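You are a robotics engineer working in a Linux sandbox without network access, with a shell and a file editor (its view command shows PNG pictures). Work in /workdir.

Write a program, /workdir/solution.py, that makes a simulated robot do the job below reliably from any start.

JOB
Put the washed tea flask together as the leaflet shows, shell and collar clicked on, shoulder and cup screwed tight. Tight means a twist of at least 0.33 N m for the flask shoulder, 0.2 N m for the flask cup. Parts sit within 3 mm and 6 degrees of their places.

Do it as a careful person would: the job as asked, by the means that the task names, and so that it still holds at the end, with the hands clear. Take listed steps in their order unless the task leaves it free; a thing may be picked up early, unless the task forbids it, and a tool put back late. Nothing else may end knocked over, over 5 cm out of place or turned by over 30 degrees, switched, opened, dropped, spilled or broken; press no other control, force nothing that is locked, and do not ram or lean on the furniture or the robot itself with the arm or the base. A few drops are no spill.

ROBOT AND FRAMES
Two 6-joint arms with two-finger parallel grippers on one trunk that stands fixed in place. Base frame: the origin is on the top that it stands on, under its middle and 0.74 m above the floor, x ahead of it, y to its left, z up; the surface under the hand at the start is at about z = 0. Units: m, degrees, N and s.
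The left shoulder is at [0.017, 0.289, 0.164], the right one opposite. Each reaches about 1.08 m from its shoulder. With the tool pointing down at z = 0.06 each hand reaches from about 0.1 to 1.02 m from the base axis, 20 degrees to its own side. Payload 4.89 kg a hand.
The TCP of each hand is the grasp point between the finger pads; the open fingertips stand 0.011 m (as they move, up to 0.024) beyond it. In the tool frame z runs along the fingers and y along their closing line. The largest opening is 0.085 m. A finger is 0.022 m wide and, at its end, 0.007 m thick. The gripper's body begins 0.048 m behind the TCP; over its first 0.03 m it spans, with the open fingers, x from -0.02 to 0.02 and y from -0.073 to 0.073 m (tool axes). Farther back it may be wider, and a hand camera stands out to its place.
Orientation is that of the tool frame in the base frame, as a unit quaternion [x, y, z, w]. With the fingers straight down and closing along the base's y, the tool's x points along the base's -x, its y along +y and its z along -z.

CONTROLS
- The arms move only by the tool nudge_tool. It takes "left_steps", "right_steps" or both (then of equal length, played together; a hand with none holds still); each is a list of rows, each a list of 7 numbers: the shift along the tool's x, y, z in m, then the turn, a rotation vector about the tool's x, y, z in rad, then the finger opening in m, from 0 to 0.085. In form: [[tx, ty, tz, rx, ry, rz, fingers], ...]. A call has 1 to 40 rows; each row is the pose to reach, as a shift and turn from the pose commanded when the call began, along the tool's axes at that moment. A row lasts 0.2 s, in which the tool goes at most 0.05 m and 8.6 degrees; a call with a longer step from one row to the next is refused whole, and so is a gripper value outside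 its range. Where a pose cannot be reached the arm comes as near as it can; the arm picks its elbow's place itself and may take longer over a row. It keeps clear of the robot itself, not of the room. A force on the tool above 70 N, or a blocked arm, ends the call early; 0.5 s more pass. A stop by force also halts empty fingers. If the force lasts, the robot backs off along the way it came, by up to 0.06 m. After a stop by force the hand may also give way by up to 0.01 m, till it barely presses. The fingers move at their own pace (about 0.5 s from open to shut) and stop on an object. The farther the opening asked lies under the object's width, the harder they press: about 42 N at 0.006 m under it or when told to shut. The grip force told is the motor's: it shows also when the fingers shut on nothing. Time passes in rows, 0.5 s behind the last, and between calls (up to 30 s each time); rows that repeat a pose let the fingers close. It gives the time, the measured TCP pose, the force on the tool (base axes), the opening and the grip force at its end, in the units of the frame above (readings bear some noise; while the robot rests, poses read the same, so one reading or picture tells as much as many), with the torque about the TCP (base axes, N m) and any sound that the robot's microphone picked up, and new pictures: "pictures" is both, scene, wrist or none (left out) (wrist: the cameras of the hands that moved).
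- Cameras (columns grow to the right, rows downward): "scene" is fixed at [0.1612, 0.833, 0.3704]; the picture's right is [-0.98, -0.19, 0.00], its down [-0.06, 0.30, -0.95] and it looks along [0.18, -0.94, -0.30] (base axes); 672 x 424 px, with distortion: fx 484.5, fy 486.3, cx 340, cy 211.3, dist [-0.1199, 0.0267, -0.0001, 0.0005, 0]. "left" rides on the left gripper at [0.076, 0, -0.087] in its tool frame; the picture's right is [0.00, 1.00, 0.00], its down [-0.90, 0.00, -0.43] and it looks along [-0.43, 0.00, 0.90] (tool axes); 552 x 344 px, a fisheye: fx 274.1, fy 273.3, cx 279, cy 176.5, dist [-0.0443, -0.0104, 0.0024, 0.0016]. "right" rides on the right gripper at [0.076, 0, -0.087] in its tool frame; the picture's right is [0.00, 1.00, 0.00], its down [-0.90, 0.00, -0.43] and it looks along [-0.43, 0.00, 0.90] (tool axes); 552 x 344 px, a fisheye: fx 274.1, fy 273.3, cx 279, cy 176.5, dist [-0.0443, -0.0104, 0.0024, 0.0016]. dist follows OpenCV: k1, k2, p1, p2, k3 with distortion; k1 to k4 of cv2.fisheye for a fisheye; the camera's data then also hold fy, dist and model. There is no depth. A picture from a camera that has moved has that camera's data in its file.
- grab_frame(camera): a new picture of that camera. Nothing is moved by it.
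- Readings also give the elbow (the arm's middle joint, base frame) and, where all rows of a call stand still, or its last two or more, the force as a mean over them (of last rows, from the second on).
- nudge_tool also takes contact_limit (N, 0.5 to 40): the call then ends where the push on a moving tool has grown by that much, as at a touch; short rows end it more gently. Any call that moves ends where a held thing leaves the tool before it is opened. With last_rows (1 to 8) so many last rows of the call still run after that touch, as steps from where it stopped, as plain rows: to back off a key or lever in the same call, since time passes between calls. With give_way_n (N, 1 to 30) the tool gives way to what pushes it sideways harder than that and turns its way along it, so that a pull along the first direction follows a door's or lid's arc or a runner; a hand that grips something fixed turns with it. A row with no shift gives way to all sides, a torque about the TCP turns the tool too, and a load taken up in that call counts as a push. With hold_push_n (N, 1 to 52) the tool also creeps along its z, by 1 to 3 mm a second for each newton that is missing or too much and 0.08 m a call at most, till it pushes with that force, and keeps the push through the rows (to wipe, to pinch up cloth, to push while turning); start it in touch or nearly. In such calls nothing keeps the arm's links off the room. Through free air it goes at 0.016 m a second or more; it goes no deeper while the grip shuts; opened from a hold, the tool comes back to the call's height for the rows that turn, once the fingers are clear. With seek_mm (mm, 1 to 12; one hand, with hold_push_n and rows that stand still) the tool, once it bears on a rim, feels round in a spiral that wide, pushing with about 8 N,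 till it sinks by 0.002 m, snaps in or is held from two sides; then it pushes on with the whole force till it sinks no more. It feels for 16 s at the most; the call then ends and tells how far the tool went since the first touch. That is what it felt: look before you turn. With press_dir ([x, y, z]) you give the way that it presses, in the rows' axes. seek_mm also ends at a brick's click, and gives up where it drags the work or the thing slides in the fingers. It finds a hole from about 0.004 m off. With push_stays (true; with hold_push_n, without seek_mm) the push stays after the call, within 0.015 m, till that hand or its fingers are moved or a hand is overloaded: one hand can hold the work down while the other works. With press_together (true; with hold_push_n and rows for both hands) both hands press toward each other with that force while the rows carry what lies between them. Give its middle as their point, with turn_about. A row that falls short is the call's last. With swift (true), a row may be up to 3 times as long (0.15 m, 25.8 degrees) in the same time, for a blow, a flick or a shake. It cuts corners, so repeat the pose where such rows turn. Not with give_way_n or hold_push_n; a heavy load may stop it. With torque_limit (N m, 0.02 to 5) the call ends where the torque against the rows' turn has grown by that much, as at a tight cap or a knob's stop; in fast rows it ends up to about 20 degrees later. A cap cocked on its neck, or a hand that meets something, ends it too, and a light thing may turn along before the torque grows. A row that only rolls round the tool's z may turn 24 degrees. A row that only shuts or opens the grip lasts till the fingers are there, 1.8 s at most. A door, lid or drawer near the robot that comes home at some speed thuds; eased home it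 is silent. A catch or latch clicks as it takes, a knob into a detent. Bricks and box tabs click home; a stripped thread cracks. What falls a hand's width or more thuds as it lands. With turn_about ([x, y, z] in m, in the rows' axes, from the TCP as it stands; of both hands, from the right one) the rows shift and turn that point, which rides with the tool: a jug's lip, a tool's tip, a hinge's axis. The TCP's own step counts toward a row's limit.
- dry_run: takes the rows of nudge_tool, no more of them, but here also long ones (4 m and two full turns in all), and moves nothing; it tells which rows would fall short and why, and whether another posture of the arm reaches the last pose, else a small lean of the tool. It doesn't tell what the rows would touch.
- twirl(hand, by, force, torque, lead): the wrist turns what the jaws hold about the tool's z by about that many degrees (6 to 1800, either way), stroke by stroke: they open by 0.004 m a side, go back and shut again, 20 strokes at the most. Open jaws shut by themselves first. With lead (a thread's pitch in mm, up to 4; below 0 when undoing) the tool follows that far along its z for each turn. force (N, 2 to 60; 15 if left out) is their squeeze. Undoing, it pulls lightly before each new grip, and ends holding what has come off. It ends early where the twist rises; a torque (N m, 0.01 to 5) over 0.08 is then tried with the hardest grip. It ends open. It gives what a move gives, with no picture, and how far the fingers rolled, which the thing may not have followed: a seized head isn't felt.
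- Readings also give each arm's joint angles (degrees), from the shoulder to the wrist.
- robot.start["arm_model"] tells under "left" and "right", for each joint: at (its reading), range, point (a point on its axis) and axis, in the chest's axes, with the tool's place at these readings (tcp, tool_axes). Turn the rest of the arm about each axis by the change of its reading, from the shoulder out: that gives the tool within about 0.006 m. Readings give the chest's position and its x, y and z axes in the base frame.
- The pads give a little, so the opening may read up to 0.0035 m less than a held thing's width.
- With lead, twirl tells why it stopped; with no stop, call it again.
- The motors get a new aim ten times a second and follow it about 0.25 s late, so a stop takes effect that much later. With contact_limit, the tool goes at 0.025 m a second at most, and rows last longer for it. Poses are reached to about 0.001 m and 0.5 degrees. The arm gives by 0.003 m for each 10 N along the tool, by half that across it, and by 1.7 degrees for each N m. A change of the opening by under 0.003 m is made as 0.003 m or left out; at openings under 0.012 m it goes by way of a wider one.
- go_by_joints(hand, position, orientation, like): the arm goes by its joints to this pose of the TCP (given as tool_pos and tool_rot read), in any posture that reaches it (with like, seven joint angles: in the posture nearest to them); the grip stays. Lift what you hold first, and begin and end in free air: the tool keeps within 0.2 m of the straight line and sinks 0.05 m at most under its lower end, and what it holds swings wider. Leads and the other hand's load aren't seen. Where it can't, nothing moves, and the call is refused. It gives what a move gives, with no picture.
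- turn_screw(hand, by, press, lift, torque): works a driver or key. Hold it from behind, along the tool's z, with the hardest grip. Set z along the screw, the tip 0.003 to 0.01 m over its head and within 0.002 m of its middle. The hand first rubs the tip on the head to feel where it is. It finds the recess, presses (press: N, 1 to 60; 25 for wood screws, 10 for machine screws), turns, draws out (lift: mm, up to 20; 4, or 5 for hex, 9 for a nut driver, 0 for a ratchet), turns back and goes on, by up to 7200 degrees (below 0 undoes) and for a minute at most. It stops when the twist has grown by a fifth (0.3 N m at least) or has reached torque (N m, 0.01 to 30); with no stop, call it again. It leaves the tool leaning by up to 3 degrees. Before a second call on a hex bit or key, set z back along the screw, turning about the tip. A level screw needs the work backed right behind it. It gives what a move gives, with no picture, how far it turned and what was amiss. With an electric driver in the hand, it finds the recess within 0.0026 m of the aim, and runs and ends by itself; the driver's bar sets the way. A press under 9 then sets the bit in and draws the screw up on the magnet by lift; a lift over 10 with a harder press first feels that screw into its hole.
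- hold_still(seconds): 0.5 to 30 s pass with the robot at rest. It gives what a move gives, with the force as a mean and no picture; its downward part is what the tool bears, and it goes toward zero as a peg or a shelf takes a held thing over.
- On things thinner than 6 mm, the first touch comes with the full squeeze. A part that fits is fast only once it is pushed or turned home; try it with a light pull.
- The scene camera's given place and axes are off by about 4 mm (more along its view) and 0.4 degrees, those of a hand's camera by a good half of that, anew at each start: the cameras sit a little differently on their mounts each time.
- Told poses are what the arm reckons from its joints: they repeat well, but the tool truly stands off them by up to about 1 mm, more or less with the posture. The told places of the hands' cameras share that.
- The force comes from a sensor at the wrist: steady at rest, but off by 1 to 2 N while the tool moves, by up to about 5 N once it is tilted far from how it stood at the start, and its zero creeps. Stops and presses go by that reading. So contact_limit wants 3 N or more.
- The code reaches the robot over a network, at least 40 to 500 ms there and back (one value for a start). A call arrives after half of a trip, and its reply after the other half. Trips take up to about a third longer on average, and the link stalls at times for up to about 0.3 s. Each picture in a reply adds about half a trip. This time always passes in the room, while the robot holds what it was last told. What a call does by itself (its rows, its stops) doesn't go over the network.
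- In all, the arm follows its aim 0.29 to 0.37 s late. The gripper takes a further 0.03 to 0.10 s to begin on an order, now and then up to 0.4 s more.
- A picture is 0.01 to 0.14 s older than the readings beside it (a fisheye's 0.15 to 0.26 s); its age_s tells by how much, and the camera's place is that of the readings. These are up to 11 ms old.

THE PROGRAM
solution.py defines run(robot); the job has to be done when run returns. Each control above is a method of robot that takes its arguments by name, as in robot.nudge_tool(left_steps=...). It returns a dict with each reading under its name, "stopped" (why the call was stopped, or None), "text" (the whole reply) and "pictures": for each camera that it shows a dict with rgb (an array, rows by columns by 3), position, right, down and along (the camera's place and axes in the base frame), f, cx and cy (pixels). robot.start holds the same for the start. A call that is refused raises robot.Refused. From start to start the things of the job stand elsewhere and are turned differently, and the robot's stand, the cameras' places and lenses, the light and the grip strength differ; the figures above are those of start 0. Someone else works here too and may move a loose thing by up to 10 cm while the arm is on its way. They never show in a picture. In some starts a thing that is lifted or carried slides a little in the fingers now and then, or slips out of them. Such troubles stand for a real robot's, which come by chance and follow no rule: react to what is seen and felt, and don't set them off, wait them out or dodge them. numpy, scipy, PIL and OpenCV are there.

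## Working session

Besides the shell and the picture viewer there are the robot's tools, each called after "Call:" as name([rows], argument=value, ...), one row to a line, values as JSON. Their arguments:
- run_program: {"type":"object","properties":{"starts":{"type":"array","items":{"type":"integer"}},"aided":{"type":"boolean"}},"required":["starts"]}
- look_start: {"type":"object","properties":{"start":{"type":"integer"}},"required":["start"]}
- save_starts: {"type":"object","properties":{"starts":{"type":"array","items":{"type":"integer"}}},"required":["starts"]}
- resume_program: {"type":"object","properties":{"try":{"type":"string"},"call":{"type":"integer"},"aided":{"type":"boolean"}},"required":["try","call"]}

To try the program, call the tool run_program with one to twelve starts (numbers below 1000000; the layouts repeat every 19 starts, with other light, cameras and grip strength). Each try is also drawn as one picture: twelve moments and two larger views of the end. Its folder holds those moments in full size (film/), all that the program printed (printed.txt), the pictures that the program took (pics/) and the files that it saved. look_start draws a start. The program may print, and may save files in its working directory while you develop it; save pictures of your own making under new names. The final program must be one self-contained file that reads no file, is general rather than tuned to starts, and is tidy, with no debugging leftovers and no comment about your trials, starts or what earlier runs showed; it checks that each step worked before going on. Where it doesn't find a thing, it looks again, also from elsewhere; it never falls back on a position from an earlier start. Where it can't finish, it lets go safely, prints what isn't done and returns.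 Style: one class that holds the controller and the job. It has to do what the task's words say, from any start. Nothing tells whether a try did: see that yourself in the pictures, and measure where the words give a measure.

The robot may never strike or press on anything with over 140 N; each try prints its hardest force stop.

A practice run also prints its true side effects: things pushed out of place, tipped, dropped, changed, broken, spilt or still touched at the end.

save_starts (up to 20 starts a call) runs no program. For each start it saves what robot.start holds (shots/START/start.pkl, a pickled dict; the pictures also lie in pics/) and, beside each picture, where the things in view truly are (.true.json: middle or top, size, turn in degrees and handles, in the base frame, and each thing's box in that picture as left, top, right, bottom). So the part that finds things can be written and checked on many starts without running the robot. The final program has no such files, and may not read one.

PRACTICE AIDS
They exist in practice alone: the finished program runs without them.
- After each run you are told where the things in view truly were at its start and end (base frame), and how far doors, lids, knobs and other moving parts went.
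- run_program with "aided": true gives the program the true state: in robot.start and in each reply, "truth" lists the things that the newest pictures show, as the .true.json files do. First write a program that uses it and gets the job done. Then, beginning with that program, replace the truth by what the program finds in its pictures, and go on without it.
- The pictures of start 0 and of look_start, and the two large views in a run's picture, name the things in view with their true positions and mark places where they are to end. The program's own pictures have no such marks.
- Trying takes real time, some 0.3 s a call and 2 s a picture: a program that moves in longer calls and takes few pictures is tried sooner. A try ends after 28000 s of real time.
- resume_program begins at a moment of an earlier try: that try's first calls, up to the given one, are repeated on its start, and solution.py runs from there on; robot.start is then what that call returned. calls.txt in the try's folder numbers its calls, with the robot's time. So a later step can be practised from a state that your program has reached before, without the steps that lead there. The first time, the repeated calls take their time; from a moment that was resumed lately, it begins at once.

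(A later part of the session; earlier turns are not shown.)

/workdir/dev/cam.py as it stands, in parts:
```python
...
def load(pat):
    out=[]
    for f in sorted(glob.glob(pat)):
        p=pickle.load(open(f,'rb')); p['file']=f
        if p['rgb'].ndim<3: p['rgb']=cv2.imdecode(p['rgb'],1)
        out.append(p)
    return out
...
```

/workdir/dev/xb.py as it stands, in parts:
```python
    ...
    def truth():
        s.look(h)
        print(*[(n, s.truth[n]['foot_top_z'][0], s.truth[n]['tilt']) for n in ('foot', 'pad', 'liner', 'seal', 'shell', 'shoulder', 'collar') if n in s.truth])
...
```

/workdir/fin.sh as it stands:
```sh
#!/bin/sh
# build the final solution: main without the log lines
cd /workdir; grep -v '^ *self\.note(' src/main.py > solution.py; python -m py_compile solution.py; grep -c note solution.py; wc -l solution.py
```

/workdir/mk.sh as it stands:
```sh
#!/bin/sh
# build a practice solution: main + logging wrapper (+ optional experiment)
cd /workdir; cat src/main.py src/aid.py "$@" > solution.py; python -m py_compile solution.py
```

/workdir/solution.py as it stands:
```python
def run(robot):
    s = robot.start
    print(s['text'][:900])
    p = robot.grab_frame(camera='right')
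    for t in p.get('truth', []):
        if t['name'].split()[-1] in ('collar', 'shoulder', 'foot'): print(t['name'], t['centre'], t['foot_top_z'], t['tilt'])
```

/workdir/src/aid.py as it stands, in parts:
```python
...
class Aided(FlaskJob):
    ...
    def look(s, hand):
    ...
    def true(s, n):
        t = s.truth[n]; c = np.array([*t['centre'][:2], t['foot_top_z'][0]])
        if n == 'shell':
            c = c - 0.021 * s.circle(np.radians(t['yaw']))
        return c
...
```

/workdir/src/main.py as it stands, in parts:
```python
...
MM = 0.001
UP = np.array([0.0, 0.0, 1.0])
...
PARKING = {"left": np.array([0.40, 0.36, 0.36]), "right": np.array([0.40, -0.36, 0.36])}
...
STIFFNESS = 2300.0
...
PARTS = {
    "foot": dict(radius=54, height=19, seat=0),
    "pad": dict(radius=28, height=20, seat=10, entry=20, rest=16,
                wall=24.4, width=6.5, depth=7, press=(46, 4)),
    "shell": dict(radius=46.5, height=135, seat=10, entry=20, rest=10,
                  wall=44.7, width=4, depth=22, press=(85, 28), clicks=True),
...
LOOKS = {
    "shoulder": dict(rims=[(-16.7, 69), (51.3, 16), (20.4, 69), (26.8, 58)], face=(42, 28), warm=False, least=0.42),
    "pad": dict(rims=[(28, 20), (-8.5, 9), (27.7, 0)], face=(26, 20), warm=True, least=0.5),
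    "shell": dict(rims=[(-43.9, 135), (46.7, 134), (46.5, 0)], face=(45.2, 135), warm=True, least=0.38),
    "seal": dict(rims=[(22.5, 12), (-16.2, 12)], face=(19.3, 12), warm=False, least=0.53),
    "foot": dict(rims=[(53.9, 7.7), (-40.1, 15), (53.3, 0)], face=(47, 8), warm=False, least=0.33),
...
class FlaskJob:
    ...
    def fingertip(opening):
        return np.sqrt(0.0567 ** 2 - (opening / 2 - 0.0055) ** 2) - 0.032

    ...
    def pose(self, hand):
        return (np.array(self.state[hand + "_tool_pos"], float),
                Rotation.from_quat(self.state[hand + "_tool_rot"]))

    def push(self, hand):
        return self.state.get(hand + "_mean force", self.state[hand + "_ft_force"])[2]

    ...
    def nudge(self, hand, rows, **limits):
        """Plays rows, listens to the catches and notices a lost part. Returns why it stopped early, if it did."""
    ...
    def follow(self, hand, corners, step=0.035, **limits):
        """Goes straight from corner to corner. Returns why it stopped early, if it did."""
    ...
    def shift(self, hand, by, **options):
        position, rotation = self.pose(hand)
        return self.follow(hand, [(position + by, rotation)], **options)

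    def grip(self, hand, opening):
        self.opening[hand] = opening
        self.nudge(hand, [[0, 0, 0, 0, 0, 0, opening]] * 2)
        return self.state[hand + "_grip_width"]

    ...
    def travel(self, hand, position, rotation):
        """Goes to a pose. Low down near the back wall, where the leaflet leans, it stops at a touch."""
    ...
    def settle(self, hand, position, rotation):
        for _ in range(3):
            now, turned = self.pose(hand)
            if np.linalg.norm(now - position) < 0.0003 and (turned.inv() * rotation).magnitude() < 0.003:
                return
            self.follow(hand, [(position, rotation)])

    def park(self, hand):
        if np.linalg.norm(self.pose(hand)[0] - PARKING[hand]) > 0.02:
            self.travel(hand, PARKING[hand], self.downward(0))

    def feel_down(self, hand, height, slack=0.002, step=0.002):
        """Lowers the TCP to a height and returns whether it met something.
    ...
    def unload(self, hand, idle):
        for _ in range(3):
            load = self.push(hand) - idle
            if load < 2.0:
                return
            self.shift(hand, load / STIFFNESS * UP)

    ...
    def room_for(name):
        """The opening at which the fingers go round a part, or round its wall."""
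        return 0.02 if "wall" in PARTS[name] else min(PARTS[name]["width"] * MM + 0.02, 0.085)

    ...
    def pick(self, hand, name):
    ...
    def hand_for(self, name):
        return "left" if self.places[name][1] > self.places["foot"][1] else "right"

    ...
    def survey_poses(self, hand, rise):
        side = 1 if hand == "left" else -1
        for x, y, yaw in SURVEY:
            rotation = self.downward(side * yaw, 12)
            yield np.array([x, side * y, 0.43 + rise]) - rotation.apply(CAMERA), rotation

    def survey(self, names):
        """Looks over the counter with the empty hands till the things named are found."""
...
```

Call:
resume_program(try="073_start507", call=381, aided=true)

```text
start 507: the program ran to its end; ended at 662 s after 1 calls; force stops 0; side effects: teaflask collar is still touched; picture: runs/076_start507/film.png
truly, at the start (base frame, m): flask foot middle [0.295, 0.02, 0.01], turned -90.0 degrees; liner pad middle [0.26, 0.165, 0.014], turned -90.0 degrees; flask liner middle [0.35, 0.146, 0.097], turned -109.0 degrees; neck seal middle [0.378, 0.342, 0.01], turned 112.0 degrees; tea strainer middle [0.296, 0.33, 0.035], turned 25.0 degrees; flask cork middle [0.341, 0.27, 0.02], turned 1.0 degrees; flask shell middle [0.4, -0.171, 0.072], turned -90.0 degrees; flask shoulder middle [0.265, -0.14, 0.039], turned -90.0 degrees; pouring collar middle [0.25, -0.255, 0.012], turned -90.0 degrees; flask cup middle [0.325, -0.347, 0.039], turned -112.0 degrees; tea flask leaflet middle [0.647, 0.019, 0.133], turned -89.0 degrees; grey draining tray middle [0.35, -0.225, 0.006], turned -90.0 degrees; grey draining tray middle [0.35, 0.265, 0.007], turned -90.0 degrees
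truly, at the end (base frame, m): flask foot middle [0.297, 0.019, 0.009], turned -93.0 degrees; flask liner middle [0.296, 0.019, 0.111], turned -114.0 degrees; tea strainer middle [0.296, 0.33, 0.035], turned 25.0 degrees; flask cork middle [0.341, 0.27, 0.02], turned 1.0 degrees; flask shell middle [0.276, 0.021, 0.078], turned 174.0 degrees; flask shoulder middle [0.297, 0.019, 0.17], turned -78.0 degrees; pouring collar middle [0.297, 0.018, 0.203], turned -72.0 degrees; flask cup middle [0.325, -0.347, 0.039], turned -112.0 degrees; grey draining tray middle [0.35, 0.265, 0.007], turned -90.0 degrees; grey draining tray middle [0.35, -0.225, 0.006], turned -90.0 degrees; tea flask leaflet middle [0.647, 0.019, 0.133], turned -89.0 degrees
time_s: 661.9
left_tool_pos: [0.3994, 0.3597, 0.3614]
left_tool_rot: [0.0, 1.0, 0.0, -0.001]
left_ft_force: [0.6, 0.1, -0.6]
left_torque: [-0.01, 0.05, 0.0]
left_grip_width: 0.0355
left_grip_force: 0.0
left_joint angles: [-12.7, -23.7, 0.0, 106.3, 82.6, 90.0, -12.7]
left_elbow: [-0.105, 0.3762, 0.5532]
right_tool_pos: [0.297, 0.0208, 0.23]
right_tool_rot: [0.0, 1.0, -0.01, 0.002]
right_ft_force: [-2.9, 1.3, 38.1]
right_torque: [-0.95, 0.17, -0.04]
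right_grip_width: 0.0456
right_grip_force: 15.5
right_joint angles: [46.7, 1.6, 0.0, 105.6, 106.5, 90.9, 46.7]
right_elbow: [0.0632, -0.4069, 0.589]
right joints allow a turn about the tool's z of: [120.0, -220.0]
chest position: [0.0001, 0.0001, 0.164]
chest axes: [[1.0, 0.0, 0.0004], [0.0, 1.0, 0.0], [-0.0004, 0.0, 1.0]]
flask foot [0.297, 0.019, 0.009] [0.0, 0.019] 0
flask shoulder [0.297, 0.019, 0.17] [0.135, 0.204] 0
pouring collar [0.297, 0.018, 0.203] [0.192, 0.214] 5
```

Call:
resume_program(try="073_start507", call=399, aided=true)

```text
start 507: the program ran to its end; ended at 695 s after 1 calls; force stops 0; side effects: teaflask collar is still touched; picture: runs/077_start507/film.png
truly, at the start (base frame, m): flask foot middle [0.295, 0.02, 0.01], turned -90.0 degrees; liner pad middle [0.26, 0.165, 0.014], turned -90.0 degrees; flask liner middle [0.35, 0.146, 0.097], turned -109.0 degrees; neck seal middle [0.378, 0.342, 0.01], turned 112.0 degrees; tea strainer middle [0.296, 0.33, 0.035], turned 25.0 degrees; flask cork middle [0.341, 0.27, 0.02], turned 1.0 degrees; flask shell middle [0.4, -0.171, 0.072], turned -90.0 degrees; flask shoulder middle [0.265, -0.14, 0.039], turned -90.0 degrees; pouring collar middle [0.25, -0.255, 0.012], turned -90.0 degrees; flask cup middle [0.325, -0.347, 0.039], turned -112.0 degrees; tea flask leaflet middle [0.647, 0.019, 0.133], turned -89.0 degrees; grey draining tray middle [0.35, -0.225, 0.006], turned -90.0 degrees; grey draining tray middle [0.35, 0.265, 0.007], turned -90.0 degrees
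truly, at the end (base frame, m): flask foot middle [0.297, 0.019, 0.009], turned -94.0 degrees; flask liner middle [0.296, 0.019, 0.111], turned -114.0 degrees; tea strainer middle [0.296, 0.33, 0.035], turned 25.0 degrees; flask cork middle [0.341, 0.27, 0.02], turned 1.0 degrees; flask shell middle [0.276, 0.022, 0.078], turned 174.0 degrees; flask shoulder middle [0.297, 0.019, 0.17], turned -78.0 degrees; pouring collar middle [0.297, 0.019, 0.201], turned -73.0 degrees; flask cup middle [0.325, -0.347, 0.039], turned -112.0 degrees; grey draining tray middle [0.35, -0.225, 0.006], turned -90.0 degrees; grey draining tray middle [0.35, 0.265, 0.007], turned -90.0 degrees; tea flask leaflet middle [0.647, 0.019, 0.133], turned -89.0 degrees
time_s: 694.7
left_tool_pos: [0.3994, 0.3597, 0.3613]
left_tool_rot: [0.0, 1.0, 0.0, -0.001]
left_ft_force: [0.3, -0.5, -0.7]
left_torque: [0.08, 0.01, 0.0]
left_grip_width: 0.0355
left_grip_force: 0.0
left_joint angles: [-12.8, -23.7, 0.0, 106.3, 82.6, 90.0, -12.7]
left_elbow: [-0.105, 0.3762, 0.5532]
right_tool_pos: [0.2976, 0.0196, 0.2313]
right_tool_rot: [0.927, -0.375, 0.002, 0.001]
right_ft_force: [-1.9, -2.3, 23.3]
right_torque: [-0.17, 0.21, 0.0]
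right_grip_width: 0.0428
right_grip_force: 5.0
right_joint angles: [46.2, 1.0, 0.0, 106.2, 107.2, 90.2, -89.7]
right_elbow: [0.0602, -0.4099, 0.589]
right joints allow a turn about the tool's z of: [260.0, -80.0]
chest position: [0.0001, 0.0001, 0.164]
chest axes: [[1.0, 0.0, 0.0002], [0.0, 1.0, 0.0], [-0.0002, 0.0, 1.0]]
heard: snap
flask foot [0.297, 0.019, 0.009] [0.0, 0.019] 0
flask shoulder [0.297, 0.019, 0.17] [0.135, 0.204] 0
pouring collar [0.297, 0.019, 0.201] [0.193, 0.209] 0
```

```bash
cd /workdir && grep -n "depth=8, press" src/*.py; ls dev | tr '\n' ' '; grep -l "collar" dev/x*.py | xargs ls -lt | head
```

```text
src/final_v4.py:37:                   width=52, depth=8, press=(46, 30), clicks=True),
src/final_v5.py:41:                   width=52, depth=8, press=(42, 28), clicks=True),
src/main.py:41:                   width=52, depth=8, press=(42, 28), clicks=True),
src/main_v1.py:29:                   width=52, depth=8, press=(46, 30), clicks=True),
src/main_v2.py:30:                   width=52, depth=8, press=(46, 30), clicks=True),
src/main_v3.py:31:                   width=52, depth=8, press=(46, 30), clicks=True),
src/main_v4.py:37:                   width=52, depth=8, press=(46, 30), clicks=True),
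src/main_v5.py:40:                   width=52, depth=8, press=(46, 30), clicks=True),
src/mech1.py:27:                   width=52, depth=8, press=(46, 30), clicks=True),
bench.py bench1.py bench2.py blur.py c6.pkl cal1.py cal2.py cam.py camtool.py camtool2.py det1.py det2.py e1.py ed.py ex1.py ex10.py ex11.py ex12.py ex13.py ex14.py ex15.py ex16.py ex17.py ex2.py ex3.py ex4.py ex5.py ex6.py ex7.py ex8.py ex9.py eyes.py fit.py fp.py fp0.pkl fp1.pkl fp2.py fp3.py geo1.pkl geo1.py geo2.pkl hough.pkl hough1.py inhand1.py lay.py lib.py loc1.py marg.py mover1.py over.py pair1.py prof.py refine1.py res.py res2.py res3.py show.py slide1.py slide2.py slide3.py sum.sh x1.py x2.py x3.py x4.py x5.py x6.py x7.py x8.py x9.py xb.py xbase.py -rw-r--r-- 1 agent agent  696 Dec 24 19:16 dev/xb.py
-rw-r--r-- 1 agent agent  733 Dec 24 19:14 dev/x7.py
-rw-r--r-- 1 agent agent  832 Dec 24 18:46 dev/x6.py
-rw-r--r-- 1 agent agent  833 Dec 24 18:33 dev/x5.py
-rw-r--r-- 1 agent agent 1773 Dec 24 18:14 dev/x3.py
```

```bash
cd /workdir && cat > dev/xc.py <<'E'

def run(robot):
    s = Aided(robot); s.note = lambda *a: None; h = 'right'; s.opening[h] = 0.042; s.opening['left'] = 0.0355
    s.look(h); c = s.true('collar')
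    rot = s.pose(h)[1]
    for op in (0.042, 0.038, 0.034):
        s.grip(h, op); out = []
        for off in (-7, -5.5, -4, -2.5, 0, 2.5, 4, 5.5, 7):
            top = np.array([*c[:2], 0.209 + s.fingertip(op)]) + rot.apply([0, off * MM, 0])
            s.follow(h, [(top + 0.012 * UP, rot)]); s.settle(h, top + 0.006 * UP, rot)
            t0 = np.array(s.state[h + '_torque']); idle = s.push(h)
            s.feel_down(h, top[2] - 0.004, 0.007)
            s.shift(h, -16 / STIFFNESS * UP, step=0.001)
            t = rot.inv().apply(np.array(s.state[h + '_torque']) - t0); f = s.push(h) - idle
            out.append(f"{off}: F{f:.0f} arm{1000 * t[0] / f:.0f} w{1000 * s.state[h + '_grip_width']:.1f} z{1000 * (s.pose(h)[0][2] - top[2]):.1f}")
            s.unload(h, idle); s.shift(h, 0.012 * UP, step=0.005)
        print(op, *out, sep='\n  ')
E
./mk.sh dev/xc.py
```

```text
(no output)
```

Call:
resume_program(try="073_start507", call=401, aided=true)

```text
start 507: the program ran to its end; ended at 1026 s after 229 calls; force stops 0; side effects: none; picture: runs/078_start507/film.png
truly, at the start (base frame, m): flask foot middle [0.295, 0.02, 0.01], turned -90.0 degrees; liner pad middle [0.26, 0.165, 0.014], turned -90.0 degrees; flask liner middle [0.35, 0.146, 0.097], turned -109.0 degrees; neck seal middle [0.378, 0.342, 0.01], turned 112.0 degrees; tea strainer middle [0.296, 0.33, 0.035], turned 25.0 degrees; flask cork middle [0.341, 0.27, 0.02], turned 1.0 degrees; flask shell middle [0.4, -0.171, 0.072], turned -90.0 degrees; flask shoulder middle [0.265, -0.14, 0.039], turned -90.0 degrees; pouring collar middle [0.25, -0.255, 0.012], turned -90.0 degrees; flask cup middle [0.325, -0.347, 0.039], turned -112.0 degrees; tea flask leaflet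 middle [0.647, 0.019, 0.133], turned -89.0 degrees; grey draining tray middle [0.35, -0.225, 0.006], turned -90.0 degrees; grey draining tray middle [0.35, 0.265, 0.007], turned -90.0 degrees
truly, at the end (base frame, m): flask foot middle [0.298, 0.02, 0.01], turned -94.0 degrees; flask liner middle [0.298, 0.02, 0.112], turned -114.0 degrees; tea strainer middle [0.296, 0.33, 0.035], turned 25.0 degrees; flask cork middle [0.341, 0.27, 0.02], turned 1.0 degrees; flask shell middle [0.277, 0.022, 0.078], turned 174.0 degrees; flask shoulder middle [0.298, 0.02, 0.17], turned -78.0 degrees; pouring collar middle [0.298, 0.02, 0.202], turned -73.0 degrees; flask cup middle [0.325, -0.347, 0.039], turned -112.0 degrees; grey draining tray middle [0.35, -0.225, 0.006], turned -90.0 degrees; grey draining tray middle [0.35, 0.265, 0.007], turned -90.0 degrees; tea flask leaflet middle [0.647, 0.019, 0.133], turned -89.0 degrees
0.042
  -7: F9 arm-36 w42.0 z-5.3
  -5.5: F13 arm-31 w42.3 z-1.9
  -4: F14 arm-10 w42.3 z-0.4
  -2.5: F16 arm-12 w42.3 z-0.5
  0: F16 arm-21 w42.3 z-0.1
  2.5: F17 arm-9 w42.3 z-0.3
  4: F14 arm5 w42.3 z-0.9
  5.5: F10 arm24 w42.8 z-6.0
  7: F11 arm32 w42.3 z-5.8
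0.038
  -7: F12 arm22 w38.8 z-1.3
  -5.5: F12 arm33 w38.8 z-1.2
  -4: F14 arm-3 w38.4 z-0.5
  -2.5: F14 arm-8 w38.4 z-0.3
  0: F17 arm-13 w38.4 z-0.3
  2.5: F17 arm-24 w38.4 z-0.4
  4: F14 arm-21 w38.4 z-0.7
  5.5: F7 arm14 w38.1 z-5.6
  7: F10 arm14 w38.4 z-6.0
0.034
  -7: F12 arm17 w34.3 z-1.5
  -5.5: F12 arm18 w34.3 z-1.0
  -4: F12 arm24 w34.3 z-1.1
  -2.5: F12 arm20 w34.3 z-1.0
  0: F15 arm-7 w34.0 z-0.4
  2.5: F14 arm-16 w34.3 z-0.5
  4: F14 arm-20 w34.3 z-0.2
  5.5: F15 arm-21 w34.3 z-0.9
  7: F14 arm-24 w34.3 z-2.5
```

```bash
cd /workdir && for r in 040_start127 070_start167 072_start179 070_start170 072_start178 074_start507 047_start131 046_start136; do echo "== $r"; grep -h -B1 -A3 "TROUBLE.*slipped" runs/$r/log.txt | cut -c1-230; done; ls runs/072_start179 | tr '\n' ' ' | cut -c1-1500
```

```text
== 040_start127
[200.2]    right ['heard: thud'] stopped in row 10 (right hand): the held thing left the tool; the comm at [0.4213, -0.1761, 0.3518] w 0.0 gf 30.8
[200.2] TROUBLE the shell slipped out of the fingers
[201.3] shot 27 start_afresh_
[201.3] TRUTH shell [0.556, -0.278, 0.043] tilt 96
[201.3] afresh call 125
== 070_start167
[384.0]    left ['heard: thud'] stopped in row 28 (left hand): the held thing left the tool; the comma at [0.3585, -0.0865, 0.2801] w 0.0 gf 22.4
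[384.0] TROUBLE the seal slipped out of the fingers
[385.1] shot 44 start_afresh_
[385.1] TRUTH seal [0.496, -0.002, 0.021] tilt 90
[385.1] afresh call 234
== 072_start179
[368.5]    left ['heard: thud'] stopped in row 7 (left hand): the held thing left the tool; the comman at [0.4147, 0.1319, 0.3587] w 0.0 gf 24.7
[368.5] TROUBLE the liner slipped out of the fingers
[369.7] shot 37 start_afresh_
[369.7] TRUTH liner [0.359, 0.237, 0.041] tilt 90
[369.7] afresh call 204
== 070_start170
[197.2]    right [] stopped in row 4 (right hand): the held thing left the tool; the comma at [0.4255, -0.3367, 0.235] w 0.0 gf 23.3
[197.2] TROUBLE the shell slipped out of the fingers
[198.2] shot 27 start_afresh_
[198.2] TRUTH shell [0.426, -0.285, 0.072] tilt 0
[198.2] afresh call 123
== 072_start178
[451.1]    right [] stopped in row 6 (right hand): the held thing left the tool; the comma at [0.3058, -0.1993, 0.2131] w 0.0 gf 22.6
[451.1] TROUBLE the shoulder slipped out of the fingers
[452.3] shot 51 start_afresh_
[452.3] TRUTH shoulder [0.3, -0.217, 0.039] tilt 0
[452.3] afresh call 281
== 074_start507
[126.5]    left [] stopped in row 4 (left hand): the held thing left the tool; the comman at [0.2569, 0.1889, 0.0615] w 0.0 gf 33.4
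[126.5] TROUBLE the pad slipped out of the fingers
[127.6] shot 19 start_afresh_
[127.6] TRUTH pad [0.26, 0.174, 0.014] tilt 0
[127.6] afresh call 74
== 047_start131
[615.4] located foot support [0.14] by [ 1.4 -7.7 -0. ]
[623.0] TROUBLE the seal slipped out of the fingers
[624.1] shot 77 start_afresh_
[624.1] TRUTH seal [0.392, 0.378, 0.332] tilt 18
[624.1] afresh call 354
--
[1088.6]    right ['heard: thud'] stopped in row 8 (right hand): the held thing left the tool; the comma at [0.2983, -0.2461, 0.2597] w 0.0 gf 30.7
[1088.6] TROUBLE the shoulder slipped out of the fingers
[1089.7] shot 144 start_afresh_
[1089.7] TRUTH shoulder [0.296, -0.242, 0.039] tilt 0
[1089.7] afresh call 627
== 046_start136
[286.4]    left [] stopped in row 5 (left hand): the held thing left the tool; the comman at [0.3143, 0.1304, 0.3089] w 0.0 gf 30.7
[286.4] TROUBLE the liner slipped out of the fingers
[287.4] shot 35 start_afresh_
[287.4] TRUTH liner [0.312, 0.133, 0.097] tilt 0
[287.4] afresh call 178
calls.txt film film.png log.txt pics printed.txt shot_001_survey_.pkl shot_002_survey_.pkl shot_003_survey_.pkl shot_004_survey_.pkl shot_005_survey_.pkl shot_006_survey_.pkl shot_007_survey_.pkl shot_008_survey_.pkl shot_009_survey_.pkl shot_010_survey_.pkl shot_011_survey_.pkl shot_012_survey_.pkl shot_013_locate_foot.pkl shot_014_locate_foot.pkl shot_015_locate_pad.pkl shot_016_locate_pad.pkl shot_017_pick_pad.pkl shot_018_see_grip_pad.pkl shot_019_line_up_pad.pkl shot_020_line_up_pad.pkl shot_021_locate_foot.pkl shot_022_locate_foot.pkl shot_023_locate_foot.pkl shot_024_locate_foot.pkl shot_025_locate_shell.pkl shot_026_locate_shell.pkl shot_027_pick_shell.pkl shot_028_see_grip_shell.pkl shot_029_line_up_shell.pkl shot_030_line_up_shell.pkl shot_031_locate_foot.pkl shot_032_locate_foot.pkl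 shot_033_locate_liner.pkl shot_034_locate_liner.pkl shot_035_pick_liner.pkl shot_036_see_grip_liner.pkl shot_037_start_afresh_.pkl shot_038_survey_.pkl shot_039_survey_.pkl shot_040_survey_.pkl shot_041_survey_.pkl shot_042_survey_.pkl shot_043_survey_.pkl shot_044_survey_.pkl shot_045_survey_.pkl shot_046_survey_.pkl shot_047_survey_.pkl shot_048_survey_.pkl shot_049_survey_.pkl shot_050_survey_strainer.pkl shot_051_survey_strainer.pkl shot_052_survey_strainer.pkl shot_053_survey_strainer.pkl shot_054_survey_strainer.pkl shot_055_survey_strainer.pkl shot_056_survey_strainer.pkl shot_057_survey_strainer.pkl shot_058_survey_strainer.pkl shot_059_survey_strainer.pkl shot_060_survey_strain
```

```bash
cd /workdir && cat dev/bench.py && cat dev/show.py | head -40; python - <<'E'
import pickle,glob
d=pickle.load(open(sorted(glob.glob('runs/072_start179/shot_*'))[-3],'rb'))
for t in d['truth']: print(t)
E
```

```text
import sys, os, glob, pickle, importlib.util, time
import numpy as np, cv2
from scipy.spatial.transform import Rotation
cv2.setNumThreads(1)
np.set_printoptions(linewidth=200, suppress=True, precision=1)
def module(path='/workdir/src/main.py'):
    sp = importlib.util.spec_from_file_location('m', path); m = importlib.util.module_from_spec(sp); sp.loader.exec_module(m); return m
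class R: start = {}
def job(m, loud=False):
    class J(m.FlaskJob):
        def note(s, t, *a):
            s.notes.append(t)
            if loud: print('   ', t)
    j = J(R); j.notes = []; return j
def picture(m, f, err=None):
    d = pickle.load(open(f, 'rb')); d['rgb'] = cv2.imdecode(d['rgb'], 1); d['file'] = f
    axes = Rotation.from_matrix(np.stack([d['right'], d['down'], d['along']], 1)).as_matrix()
    p, r = np.array(d['pos']), Rotation.from_quat(d['rot'])
    pos = p + r.apply(m.CAMERA)
    if err is not None:
        e = err[d['cam']]; pos = pos + axes @ e[:3]; axes = axes @ Rotation.from_rotvec(e[3:]).as_matrix()
    d.update(hand=d['cam'], tool=(p, r), opening=d['w'], position=pos, axes=axes, image=cv2.GaussianBlur(d['rgb'].astype(np.float32), (0, 0), 0.6), load=d.get('load'))
    return d
def truths(pics):
    T = {}
    for p in pics:
        for t in p['truth']:
            n = t['name'].split()[-1]
            if 'foot_top_z' not in t: continue
            c = np.array([*t['centre'][:2], t['foot_top_z'][0]])
            if n == 'shell': c[:2] -= 0.021 * np.array([np.cos(np.radians(t['yaw'])), np.sin(np.radians(t['yaw']))])
            T[n] = c
    return T
def surveys():
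    seen = {}
    for d in sorted(glob.glob('/workdir/runs/*/')):
        fs = sorted(glob.glob(d + 'shot_0*_survey_.pkl'))[:12]
        if len(fs) == 12 and '012' in fs[-1].split('/')[-1]: seen[d.split('start')[1][:-1]] = fs
    return seen
import sys; sys.path.insert(0,'dev')
from eyes import *
# show.py zoom cols x0 y0 x1 y1 files...
z=float(sys.argv[1]); cols=int(sys.argv[2]); x0,y0,x1,y1=map(int,sys.argv[3:7])
ims=[]
for f in sys.argv[7:]:
    for p in loadpics(f):
        im=cv2.resize(p['rgb'][y0:y1,x0:x1,::-1],None,fx=z,fy=z,interpolation=cv2.INTER_CUBIC).copy()
        cv2.putText(im,p['file'].split('/')[1][4:]+' '+p['file'].split('shot_')[1][:-4],(3,14),0,0.5,(0,255,255))
        ims.append(im)
while len(ims)%cols: ims.append(ims[0]*0)
cv2.imwrite('view/m.png',np.vstack([np.hstack(ims[i:i+cols]) for i in range(0,len(ims),cols)]))
{'name': 'flask foot', 'centre': [0.341, -0.083, 0.01], 'size': [0.108, 0.108, 0.019], 'yaw': -88.0, 'tilt': 0, 'foot_top_z': [0.0, 0.019]}
{'name': 'liner pad', 'centre': [0.341, -0.083, 0.02], 'size': [0.056, 0.056, 0.02], 'yaw': 22.0, 'tilt': 0, 'foot_top_z': [0.01, 0.03]}
{'name': 'flask liner', 'centre': [0.359, 0.237, 0.041], 'size': [0.074, 0.074, 0.185], 'yaw': -151.0, 'tilt': 90, 'foot_top_z': [0.001, 0.081]}
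{'name': 'neck seal', 'centre': [0.314, 0.139, 0.01], 'size': [0.043, 0.045, 0.012], 'yaw': 81.0, 'tilt': 0, 'foot_top_z': [0.004, 0.016]}
{'name': 'tea strainer', 'centre': [0.472, 0.234, 0.035], 'size': [0.03, 0.032, 0.062], 'yaw': 158.0, 'tilt': 0, 'foot_top_z': [0.004, 0.066]}
{'name': 'flask cork', 'centre': [0.412, 0.257, 0.02], 'size': [0.033, 0.033, 0.031], 'yaw': -106.0, 'tilt': 0, 'foot_top_z': [0.004, 0.035]}
{'name': 'flask shell', 'centre': [0.32, -0.084, 0.078], 'size': [0.136, 0.094, 0.135], 'yaw': -178.0, 'tilt': 0, 'foot_top_z': [0.01, 0.145]}
{'name': 'flask shoulder', 'centre': [0.295, -0.253, 0.039], 'size': [0.102, 0.102, 0.069], 'yaw': -87.0, 'tilt': 0, 'foot_top_z': [0.004, 0.073]}
{'name': 'pouring collar', 'centre': [0.287, -0.368, 0.012], 'size': [0.052, 0.052, 0.016], 'yaw': -87.0, 'tilt': 0, 'foot_top_z': [0.004, 0.02]}
{'name': 'flask cup', 'centre': [0.397, -0.402, 0.039], 'size': [0.061, 0.061, 0.069], 'yaw': -48.0, 'tilt': 0, 'foot_top_z': [0.004, 0.073]}
{'name': 'grey draining tray', 'centre': [0.4, 0.165, 0.007], 'size': [0.32, 0.34, 0.014], 'yaw': -90.0, 'tilt': 0, 'foot_top_z': [0.0, 0.014]}
{'name': 'purple towel', 'centre': [0.345, 0.588, 0.015], 'corners': [[0.249, 0.509, 0.003], [0.306, 0.433, 0.012], [0.415, 0.659, 0.018], [0.263, 0.679, 0.002]], 'top_z': 0.054, 'own_corners': [[0.396, 0.549, 0.001], [0.367, 0.641, 0.001], [0.263, 0.679, 0.002], [0.306, 0.433, 0.012]], 'lies_open': 0.44}
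```

```bash
cd /workdir && sed -i 's/depth=8, press=(42, 28)/depth=8, press=(40, 28)/' src/main.py && cat > dev/xd.py <<'E'

# drop test: open the fingers on the way up, to see how parts come to lie
def run(robot):
    s = Aided(robot); s.limit = 2000
    rng = np.random.default_rng(int(1e6 * abs(robot.start['left_tool_pos'][0] + robot.start['right_tool_pos'][1])))
    for hand in PARKING: s.shift(hand, max(0.36 - s.pose(hand)[0][2], 0.001) * UP)
    s.survey(list(LOOKS))
    s.note = lambda *a: None
    for name in list(PARTS)[1:]:
        try:
            h = s.hand_for(name); s.park('right' if h == 'left' else 'left')
            s.places[name] = s.true(name); origin = s.true(name)
            if s.truth[name]['tilt'] > 5: print(name, 'already tipped'); continue
            s.pick(h, name)
            top = min(PARTS[name]['entry'] * MM + 0.03, 0.26) if name != 'shell' else 0.17
            top = max(top, 0.06)
            height = top * rng.uniform(0.4, 1.0)
            p, r = s.pose(h); n = int(np.ceil((height - 0.02) / 0.025))
            rows = s.rows(h, [(p + UP * 0.025 * (k + 1), r) for k in range(n + 3)])
            for row in rows[n:]: row[6] = s.room_for(name)
            s.held = None; s.opening[h] = s.room_for(name); s.nudge(h, rows)
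            s.state = s.robot.hold_still(seconds=3)
            s.look(h); rep = s.robot.grab_frame(camera='scene')
            for t in rep.get('truth', []): s.truth[t['name'].split()[-1]] = t
            t = s.truth[name]
            print(f"{name} h{height:.2f} tilt {t['tilt']} moved {np.linalg.norm(np.subtract(t['centre'][:2], origin[:2])):.2f} z {t['foot_top_z']}")
            s.places[name] = np.array([*t['centre'][:2], 0.004])
        except (RuntimeError, robot.Refused) as e:
            print(name, 'trouble', e); s.held = None
    for hand in PARKING: s.park(hand)
    for hand in PARKING:
        for pose in s.survey_poses(hand, 0):
            s.travel(hand, *pose); name = 'after'; s.look(hand)
        s.park(hand)
E
./mk.sh dev/xd.py
```

```text
(no output)
```

Call:
run_program(starts=[200,201,202,203,204,205], aided=true)

```text
start 200: the program ran to its end; ended at 383 s after 244 calls; force stops 0; side effects: none; picture: runs/079_start200/film.png
truly, at the start (base frame, m): flask foot middle [0.318, 0.003, 0.01], turned -79.0 degrees; liner pad middle [0.224, 0.175, 0.014], turned 175.0 degrees; flask liner middle [0.415, 0.144, 0.097], turned -125.0 degrees; neck seal middle [0.329, 0.246, 0.01], turned -52.0 degrees; tea strainer middle [0.369, 0.399, 0.035], turned -132.0 degrees; flask cork middle [0.253, 0.391, 0.02], turned 98.0 degrees; flask shell middle [0.385, -0.183, 0.072], turned 156.0 degrees; flask shoulder middle [0.221, -0.159, 0.039], turned -91.0 degrees; pouring collar middle [0.203, -0.274, 0.012], turned -91.0 degrees; flask cup middle [0.296, -0.354, 0.039], turned -179.0 degrees; tea flask leaflet middle [0.641, 0.003, 0.133], turned -88.0 degrees; grey draining tray middle [0.304, -0.246, 0.006], turned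 -91.0 degrees; grey draining tray middle [0.35, 0.265, 0.007], turned -90.0 degrees
truly, at the end (base frame, m): flask foot middle [0.318, 0.003, 0.01], turned -79.0 degrees; liner pad middle [0.225, 0.166, 0.014], turned 175.0 degrees; flask liner middle [0.42, 0.143, 0.097], turned -131.0 degrees; neck seal middle [0.279, 0.267, 0.01], turned -53.0 degrees; tea strainer middle [0.397, 0.436, 0.021], turned 90.0 degrees; flask cork middle [0.25, 0.392, 0.02], turned 79.0 degrees; flask shell middle [0.385, -0.185, 0.072], turned 157.0 degrees; flask shoulder middle [0.218, -0.161, 0.039], turned -90.0 degrees; pouring collar middle [0.2, -0.273, 0.012], turned -89.0 degrees; flask cup middle [0.365, -0.353, 0.035], turned 0.0 degrees; grey draining tray middle [0.35, 0.265, 0.007], turned -90.0 degrees; grey draining tray middle [0.304, -0.246, 0.006], turned -91.0 degrees
pad h0.05 tilt 0 moved 0.01 z [0.004, 0.024]
shell h0.07 tilt 0 moved 0.02 z [0.004, 0.139]
liner h0.14 tilt 0 moved 0.01 z [0.004, 0.189]
seal trouble the seal is no longer where it was
shoulder h0.17 tilt 0 moved 0.00 z [0.004, 0.073]
collar h0.15 tilt 0 moved 0.00 z [0.004, 0.02]
strainer h0.14 tilt 100 moved 0.05 z [-0.001, 0.042]
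cork h0.11 tilt 0 moved 0.00 z [0.004, 0.035]
cup h0.11 tilt 95 moved 0.07 z [0.001, 0.069]

start 201: the program ran to its end; ended at 367 s after 235 calls; force stops 0; side effects: none; picture: runs/079_start201/film.png
truly, at the start (base frame, m): flask foot middle [0.297, -0.034, 0.01], turned -86.0 degrees; liner pad middle [0.261, 0.085, 0.014], turned 38.0 degrees; flask liner middle [0.47, -0.019, 0.093], turned -167.0 degrees; neck seal middle [0.26, 0.27, 0.01], turned 104.0 degrees; tea strainer middle [0.331, 0.278, 0.035], turned -12.0 degrees; flask cork middle [0.436, 0.22, 0.02], turned 138.0 degrees; flask shell middle [0.428, -0.164, 0.072], turned 98.0 degrees; flask shoulder middle [0.239, -0.206, 0.039], turned -86.0 degrees; pouring collar middle [0.232, -0.322, 0.012], turned -86.0 degrees; flask cup middle [0.357, -0.367, 0.039], turned -77.0 degrees; tea flask leaflet middle [0.644, -0.051, 0.133], turned -90.0 degrees; grey draining tray middle [0.33, -0.285, 0.006], turned -86.0 degrees; grey draining tray middle [0.338, 0.207, 0.007], turned -88.0 degrees
truly, at the end (base frame, m): flask foot middle [0.297, -0.034, 0.01], turned -86.0 degrees; liner pad middle [0.298, 0.112, 0.014], turned 38.0 degrees; flask liner middle [0.529, -0.157, 0.037], turned -179.0 degrees; neck seal middle [0.336, 0.308, 0.01], turned 119.0 degrees; tea strainer middle [0.332, 0.272, 0.035], turned -16.0 degrees; flask cork middle [0.437, 0.22, 0.02], turned 140.0 degrees; flask shell middle [0.428, -0.17, 0.072], turned 96.0 degrees; flask shoulder middle [0.239, -0.206, 0.039], turned -86.0 degrees; pouring collar middle [0.232, -0.321, 0.012], turned -97.0 degrees; flask cup middle [0.355, -0.366, 0.039], turned -81.0 degrees; grey draining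 tray middle [0.33, -0.285, 0.006], turned -86.0 degrees; grey draining tray middle [0.338, 0.207, 0.007], turned -88.0 degrees
pad trouble the pad is no longer where it was
shell h0.07 tilt 0 moved 0.02 z [0.004, 0.139]
liner h0.11 tilt 90 moved 0.15 z [-0.009, 0.083]
seal h0.15 tilt 0 moved 0.01 z [0.249, 0.262]
shoulder h0.20 tilt 0 moved 0.00 z [0.004, 0.073]
collar h0.14 tilt 0 moved 0.00 z [0.004, 0.02]
strainer trouble the fingers closed to 0.039 m, which is not the strainer
cork h0.12 tilt 0 moved 0.00 z [0.004, 0.035]
cup h0.22 tilt 0 moved 0.00 z [0.004, 0.073]

start 202: the program ran to its end; ended at 398 s after 251 calls; force stops 0; side effects: none; picture: runs/079_start202/film.png
truly, at the start (base frame, m): flask foot middle [0.36, -0.072, 0.01], turned -95.0 degrees; liner pad middle [0.289, 0.057, 0.014], turned -135.0 degrees; flask liner middle [0.504, -0.072, 0.093], turned -170.0 degrees; neck seal middle [0.342, 0.15, 0.01], turned -90.0 degrees; tea strainer middle [0.357, 0.24, 0.035], turned 35.0 degrees; flask cork middle [0.288, 0.24, 0.02], turned 149.0 degrees; flask shell middle [0.424, -0.287, 0.072], turned -98.0 degrees; flask shoulder middle [0.295, -0.238, 0.039], turned -98.0 degrees; pouring collar middle [0.264, -0.351, 0.012], turned -98.0 degrees; flask cup middle [0.38, -0.45, 0.039], turned 63.0 degrees; grey draining tray middle [0.4, 0.165, 0.007], turned -90.0 degrees; tea flask leaflet middle [0.685, -0.08, 0.133], turned -90.0 degrees; grey draining tray middle [0.368, -0.334, 0.006], turned -98.0 degrees
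truly, at the end (base frame, m): flask foot middle [0.36, -0.072, 0.01], turned -95.0 degrees; liner pad middle [0.291, 0.047, 0.014], turned -136.0 degrees; flask liner middle [0.494, 0.07, 0.042], turned -37.0 degrees; neck seal middle [0.327, 0.163, 0.01], turned -73.0 degrees; tea strainer middle [0.354, 0.24, 0.035], turned 65.0 degrees; flask cork middle [0.288, 0.241, 0.02], turned 131.0 degrees; flask shell middle [0.534, -0.354, 0.063], turned -154.0 degrees; flask shoulder middle [0.286, -0.24, 0.039], turned -98.0 degrees; pouring collar middle [0.265, -0.35, 0.012], turned -96.0 degrees; flask cup middle [0.378, -0.448, 0.039], turned 63.0 degrees; grey draining tray middle [0.368, -0.334, 0.006], turned -98.0 degrees; grey draining tray middle [0.4, 0.165, 0.007], turned -90.0 degrees; purple towel middle [0.345, 0.588, 0.015], its own corners [[0.396, 0.549, 0.001], [0.367, 0.641, 0.001], [0.263, 0.679, 0.002], [0.306, 0.433, 0.012]], 44% lying open
pad h0.06 tilt 0 moved 0.01 z [0.004, 0.024]
shell h0.13 tilt 98 moved 0.14 z [-0.014, 0.141]
liner h0.09 tilt 92 moved 0.14 z [0.001, 0.084]
seal h0.19 tilt 0 moved 0.02 z [0.004, 0.016]
shoulder h0.19 tilt 0 moved 0.01 z [0.004, 0.073]
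collar h0.14 tilt 0 moved 0.00 z [0.004, 0.02]
strainer h0.19 tilt 0 moved 0.00 z [0.004, 0.066]
cork h0.24 tilt 0 moved 0.00 z [0.004, 0.035]
cup h0.16 tilt 0 moved 0.00 z [0.004, 0.073]

start 203: the program ran to its end; ended at 379 s after 234 calls; force stops 0; side effects: teaflask seal is still touched; picture: runs/079_start203/film.png
truly, at the start (base frame, m): flask foot middle [0.295, 0.02, 0.01], turned -90.0 degrees; liner pad middle [0.26, 0.165, 0.014], turned -90.0 degrees; flask liner middle [0.35, 0.146, 0.097], turned -109.0 degrees; neck seal middle [0.378, 0.342, 0.01], turned 112.0 degrees; tea strainer middle [0.296, 0.33, 0.035], turned 25.0 degrees; flask cork middle [0.341, 0.27, 0.02], turned 1.0 degrees; flask shell middle [0.4, -0.171, 0.072], turned -90.0 degrees; flask shoulder middle [0.265, -0.14, 0.039], turned -90.0 degrees; pouring collar middle [0.25, -0.255, 0.012], turned -90.0 degrees; flask cup middle [0.325, -0.347, 0.039], turned -112.0 degrees; tea flask leaflet middle [0.647, 0.019, 0.133], turned -89.0 degrees; grey draining tray middle [0.35, 0.265, 0.007], turned -90.0 degrees; grey draining tray middle [0.35, -0.225, 0.006], turned -90.0 degrees
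truly, at the end (base frame, m): flask foot middle [0.295, 0.02, 0.01], turned -90.0 degrees; liner pad middle [0.259, 0.175, 0.014], turned -91.0 degrees; flask liner middle [0.349, 0.146, 0.097], turned -105.0 degrees; neck seal middle [0.401, 0.321, 0.339], turned 112.0 degrees; tea strainer middle [0.294, 0.332, 0.035], turned 18.0 degrees; flask cork middle [0.346, 0.269, 0.02], turned 5.0 degrees; flask shell middle [0.403, -0.175, 0.072], turned -83.0 degrees; flask shoulder middle [0.264, -0.141, 0.039], turned -88.0 degrees; pouring collar middle [0.247, -0.255, 0.012], turned -100.0 degrees; flask cup middle [0.326, -0.347, 0.039], turned -112.0 degrees; grey draining tray middle [0.35, 0.265, 0.007], turned -90.0 degrees; grey draining tray middle [0.35, -0.225, 0.006], turned -90.0 degrees
pad h0.06 tilt 0 moved 0.01 z [0.004, 0.024]
shell h0.07 tilt 0 moved 0.03 z [0.004, 0.139]
liner h0.09 tilt 0 moved 0.00 z [0.004, 0.189]
seal h0.12 tilt 1 moved 0.01 z [0.199, 0.212]
shoulder h0.13 tilt 0 moved 0.00 z [0.004, 0.073]
collar h0.12 tilt 0 moved 0.00 z [0.004, 0.02]
strainer trouble the fingers closed to 0.040 m, which is not the strainer
cork trouble the fingers closed to 0.041 m, which is not the cork
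cup h0.16 tilt 0 moved 0.00 z [0.004, 0.073]

start 204: the program ran to its end; ended at 432 s after 248 calls; force stops 0; side effects: none; picture: runs/079_start204/film.png
truly, at the start (base frame, m): flask foot middle [0.345, 0.063, 0.01], turned -64.0 degrees; liner pad middle [0.296, 0.223, 0.014], turned 47.0 degrees; flask liner middle [0.481, 0.196, 0.097], turned 163.0 degrees; neck seal middle [0.386, 0.331, 0.01], turned 66.0 degrees; tea strainer middle [0.439, 0.416, 0.035], turned -172.0 degrees; flask cork middle [0.302, 0.453, 0.02], turned -85.0 degrees; flask shell middle [0.406, -0.138, 0.072], turned 110.0 degrees; flask shoulder middle [0.27, -0.115, 0.039], turned -95.0 degrees; pouring collar middle [0.246, -0.228, 0.012], turned -95.0 degrees; flask cup middle [0.436, -0.293, 0.039], turned -95.0 degrees; tea flask leaflet middle [0.684, 0.068, 0.133], turned -91.0 degrees; grey draining tray middle [0.348, -0.207, 0.006], turned -95.0 degrees; grey draining tray middle [0.4, 0.315, 0.007], turned -90.0 degrees
truly, at the end (base frame, m): flask foot middle [0.345, 0.063, 0.01], turned -64.0 degrees; liner pad middle [0.298, 0.215, 0.014], turned 48.0 degrees; flask liner middle [0.48, 0.197, 0.097], turned 171.0 degrees; neck seal middle [0.381, 0.345, 0.01], turned 75.0 degrees; tea strainer middle [0.437, 0.414, 0.035], turned -160.0 degrees; flask cork middle [0.302, 0.453, 0.02], turned -91.0 degrees; flask shell middle [0.406, -0.147, 0.072], turned 112.0 degrees; flask shoulder middle [0.271, -0.115, 0.039], turned -95.0 degrees; pouring collar middle [0.245, -0.23, 0.012], turned -109.0 degrees; flask cup middle [0.434, -0.293, 0.039], turned -95.0 degrees; grey draining tray middle [0.4, 0.315, 0.007], turned -90.0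 degrees; grey draining tray middle [0.348, -0.207, 0.006], turned -95.0 degrees
pad h0.05 tilt 0 moved 0.01 z [0.004, 0.024]
shell h0.12 tilt 0 moved 0.01 z [0.004, 0.139]
liner h0.14 tilt 0 moved 0.00 z [0.004, 0.189]
seal h0.15 tilt 0 moved 0.01 z [0.004, 0.016]
shoulder h0.15 tilt 0 moved 0.00 z [0.004, 0.073]
collar h0.21 tilt 0 moved 0.00 z [0.004, 0.02]
strainer h0.18 tilt 0 moved 0.00 z [0.004, 0.066]
cork h0.17 tilt 0 moved 0.00 z [0.004, 0.035]
cup h0.13 tilt 0 moved 0.00 z [0.004, 0.073]

start 205: the program ran to its end; ended at 434 s after 235 calls; force stops 0; side effects: none; picture: runs/079_start205/film.png
truly, at the start (base frame, m): flask foot middle [0.304, -0.085, 0.01], turned 8.0 degrees; liner pad middle [0.31, 0.065, 0.014], turned -90.0 degrees; flask liner middle [0.409, 0.038, 0.097], turned -4.0 degrees; neck seal middle [0.394, 0.285, 0.01], turned 27.0 degrees; tea strainer middle [0.46, 0.256, 0.035], turned -23.0 degrees; flask cork middle [0.503, 0.182, 0.02], turned -58.0 degrees; flask shell middle [0.409, -0.311, 0.072], turned -91.0 degrees; flask shoulder middle [0.275, -0.278, 0.039], turned -91.0 degrees; pouring collar middle [0.258, -0.393, 0.012], turned -91.0 degrees; flask cup middle [0.374, -0.436, 0.039], turned 50.0 degrees; tea flask leaflet middle [0.686, -0.101, 0.133], turned -90.0 degrees; grey draining tray middle [0.4, 0.165, 0.007], turned -90.0 degrees; grey draining tray middle [0.359, -0.365, 0.006], turned -91.0 degrees
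truly, at the end (base frame, m): flask foot middle [0.304, -0.085, 0.01], turned 8.0 degrees; liner pad middle [0.31, 0.073, 0.014], turned -90.0 degrees; flask liner middle [0.528, 0.028, 0.045], turned -103.0 degrees; neck seal middle [0.246, 0.55, 0.024], turned -31.0 degrees; tea strainer middle [0.459, 0.251, 0.035], turned -25.0 degrees; flask cork middle [0.503, 0.178, 0.02], turned -62.0 degrees; flask shell middle [0.486, -0.386, 0.044], turned -140.0 degrees; flask shoulder middle [0.274, -0.278, 0.039], turned -93.0 degrees; pouring collar middle [0.256, -0.391, 0.012], turned -99.0 degrees; flask cup middle [0.373, -0.435, 0.039], turned 50.0 degrees; grey draining tray middle [0.359, -0.365, 0.006], turned -91.0 degrees; grey draining tray middle [0.4, 0.165, 0.007], turned -90.0 degrees; purple towel middle [0.344, 0.588, 0.015], its own corners [[0.396, 0.548, 0.001], [0.368, 0.641, 0.001], [0.258, 0.677, 0.002], [0.305, 0.432, 0.011]], 44% lying open
pad h0.03 tilt 0 moved 0.01 z [0.004, 0.024]
shell h0.07 tilt 86 moved 0.12 z [-0.037, 0.124]
liner h0.13 tilt 86 moved 0.12 z [-0.01, 0.1]
seal h0.10 tilt 1 moved 0.01 z [0.199, 0.211]
shoulder h0.19 tilt 0 moved 0.00 z [0.004, 0.073]
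collar h0.20 tilt 0 moved 0.00 z [0.004, 0.02]
strainer trouble the fingers closed to 0.039 m, which is not the strainer
cork trouble the fingers closed to 0.041 m, which is not the cork
cup h0.11 tilt 0 moved 0.00 z [0.004, 0.073]
```

```bash
cd /workdir && ./fin.sh && diff solution.py src/final_v5.py
```

```text
0
1011 solution.py
41c41
<                    width=52, depth=8, press=(40, 28), clicks=True),
---
>                    width=52, depth=8, press=(42, 28), clicks=True),
```

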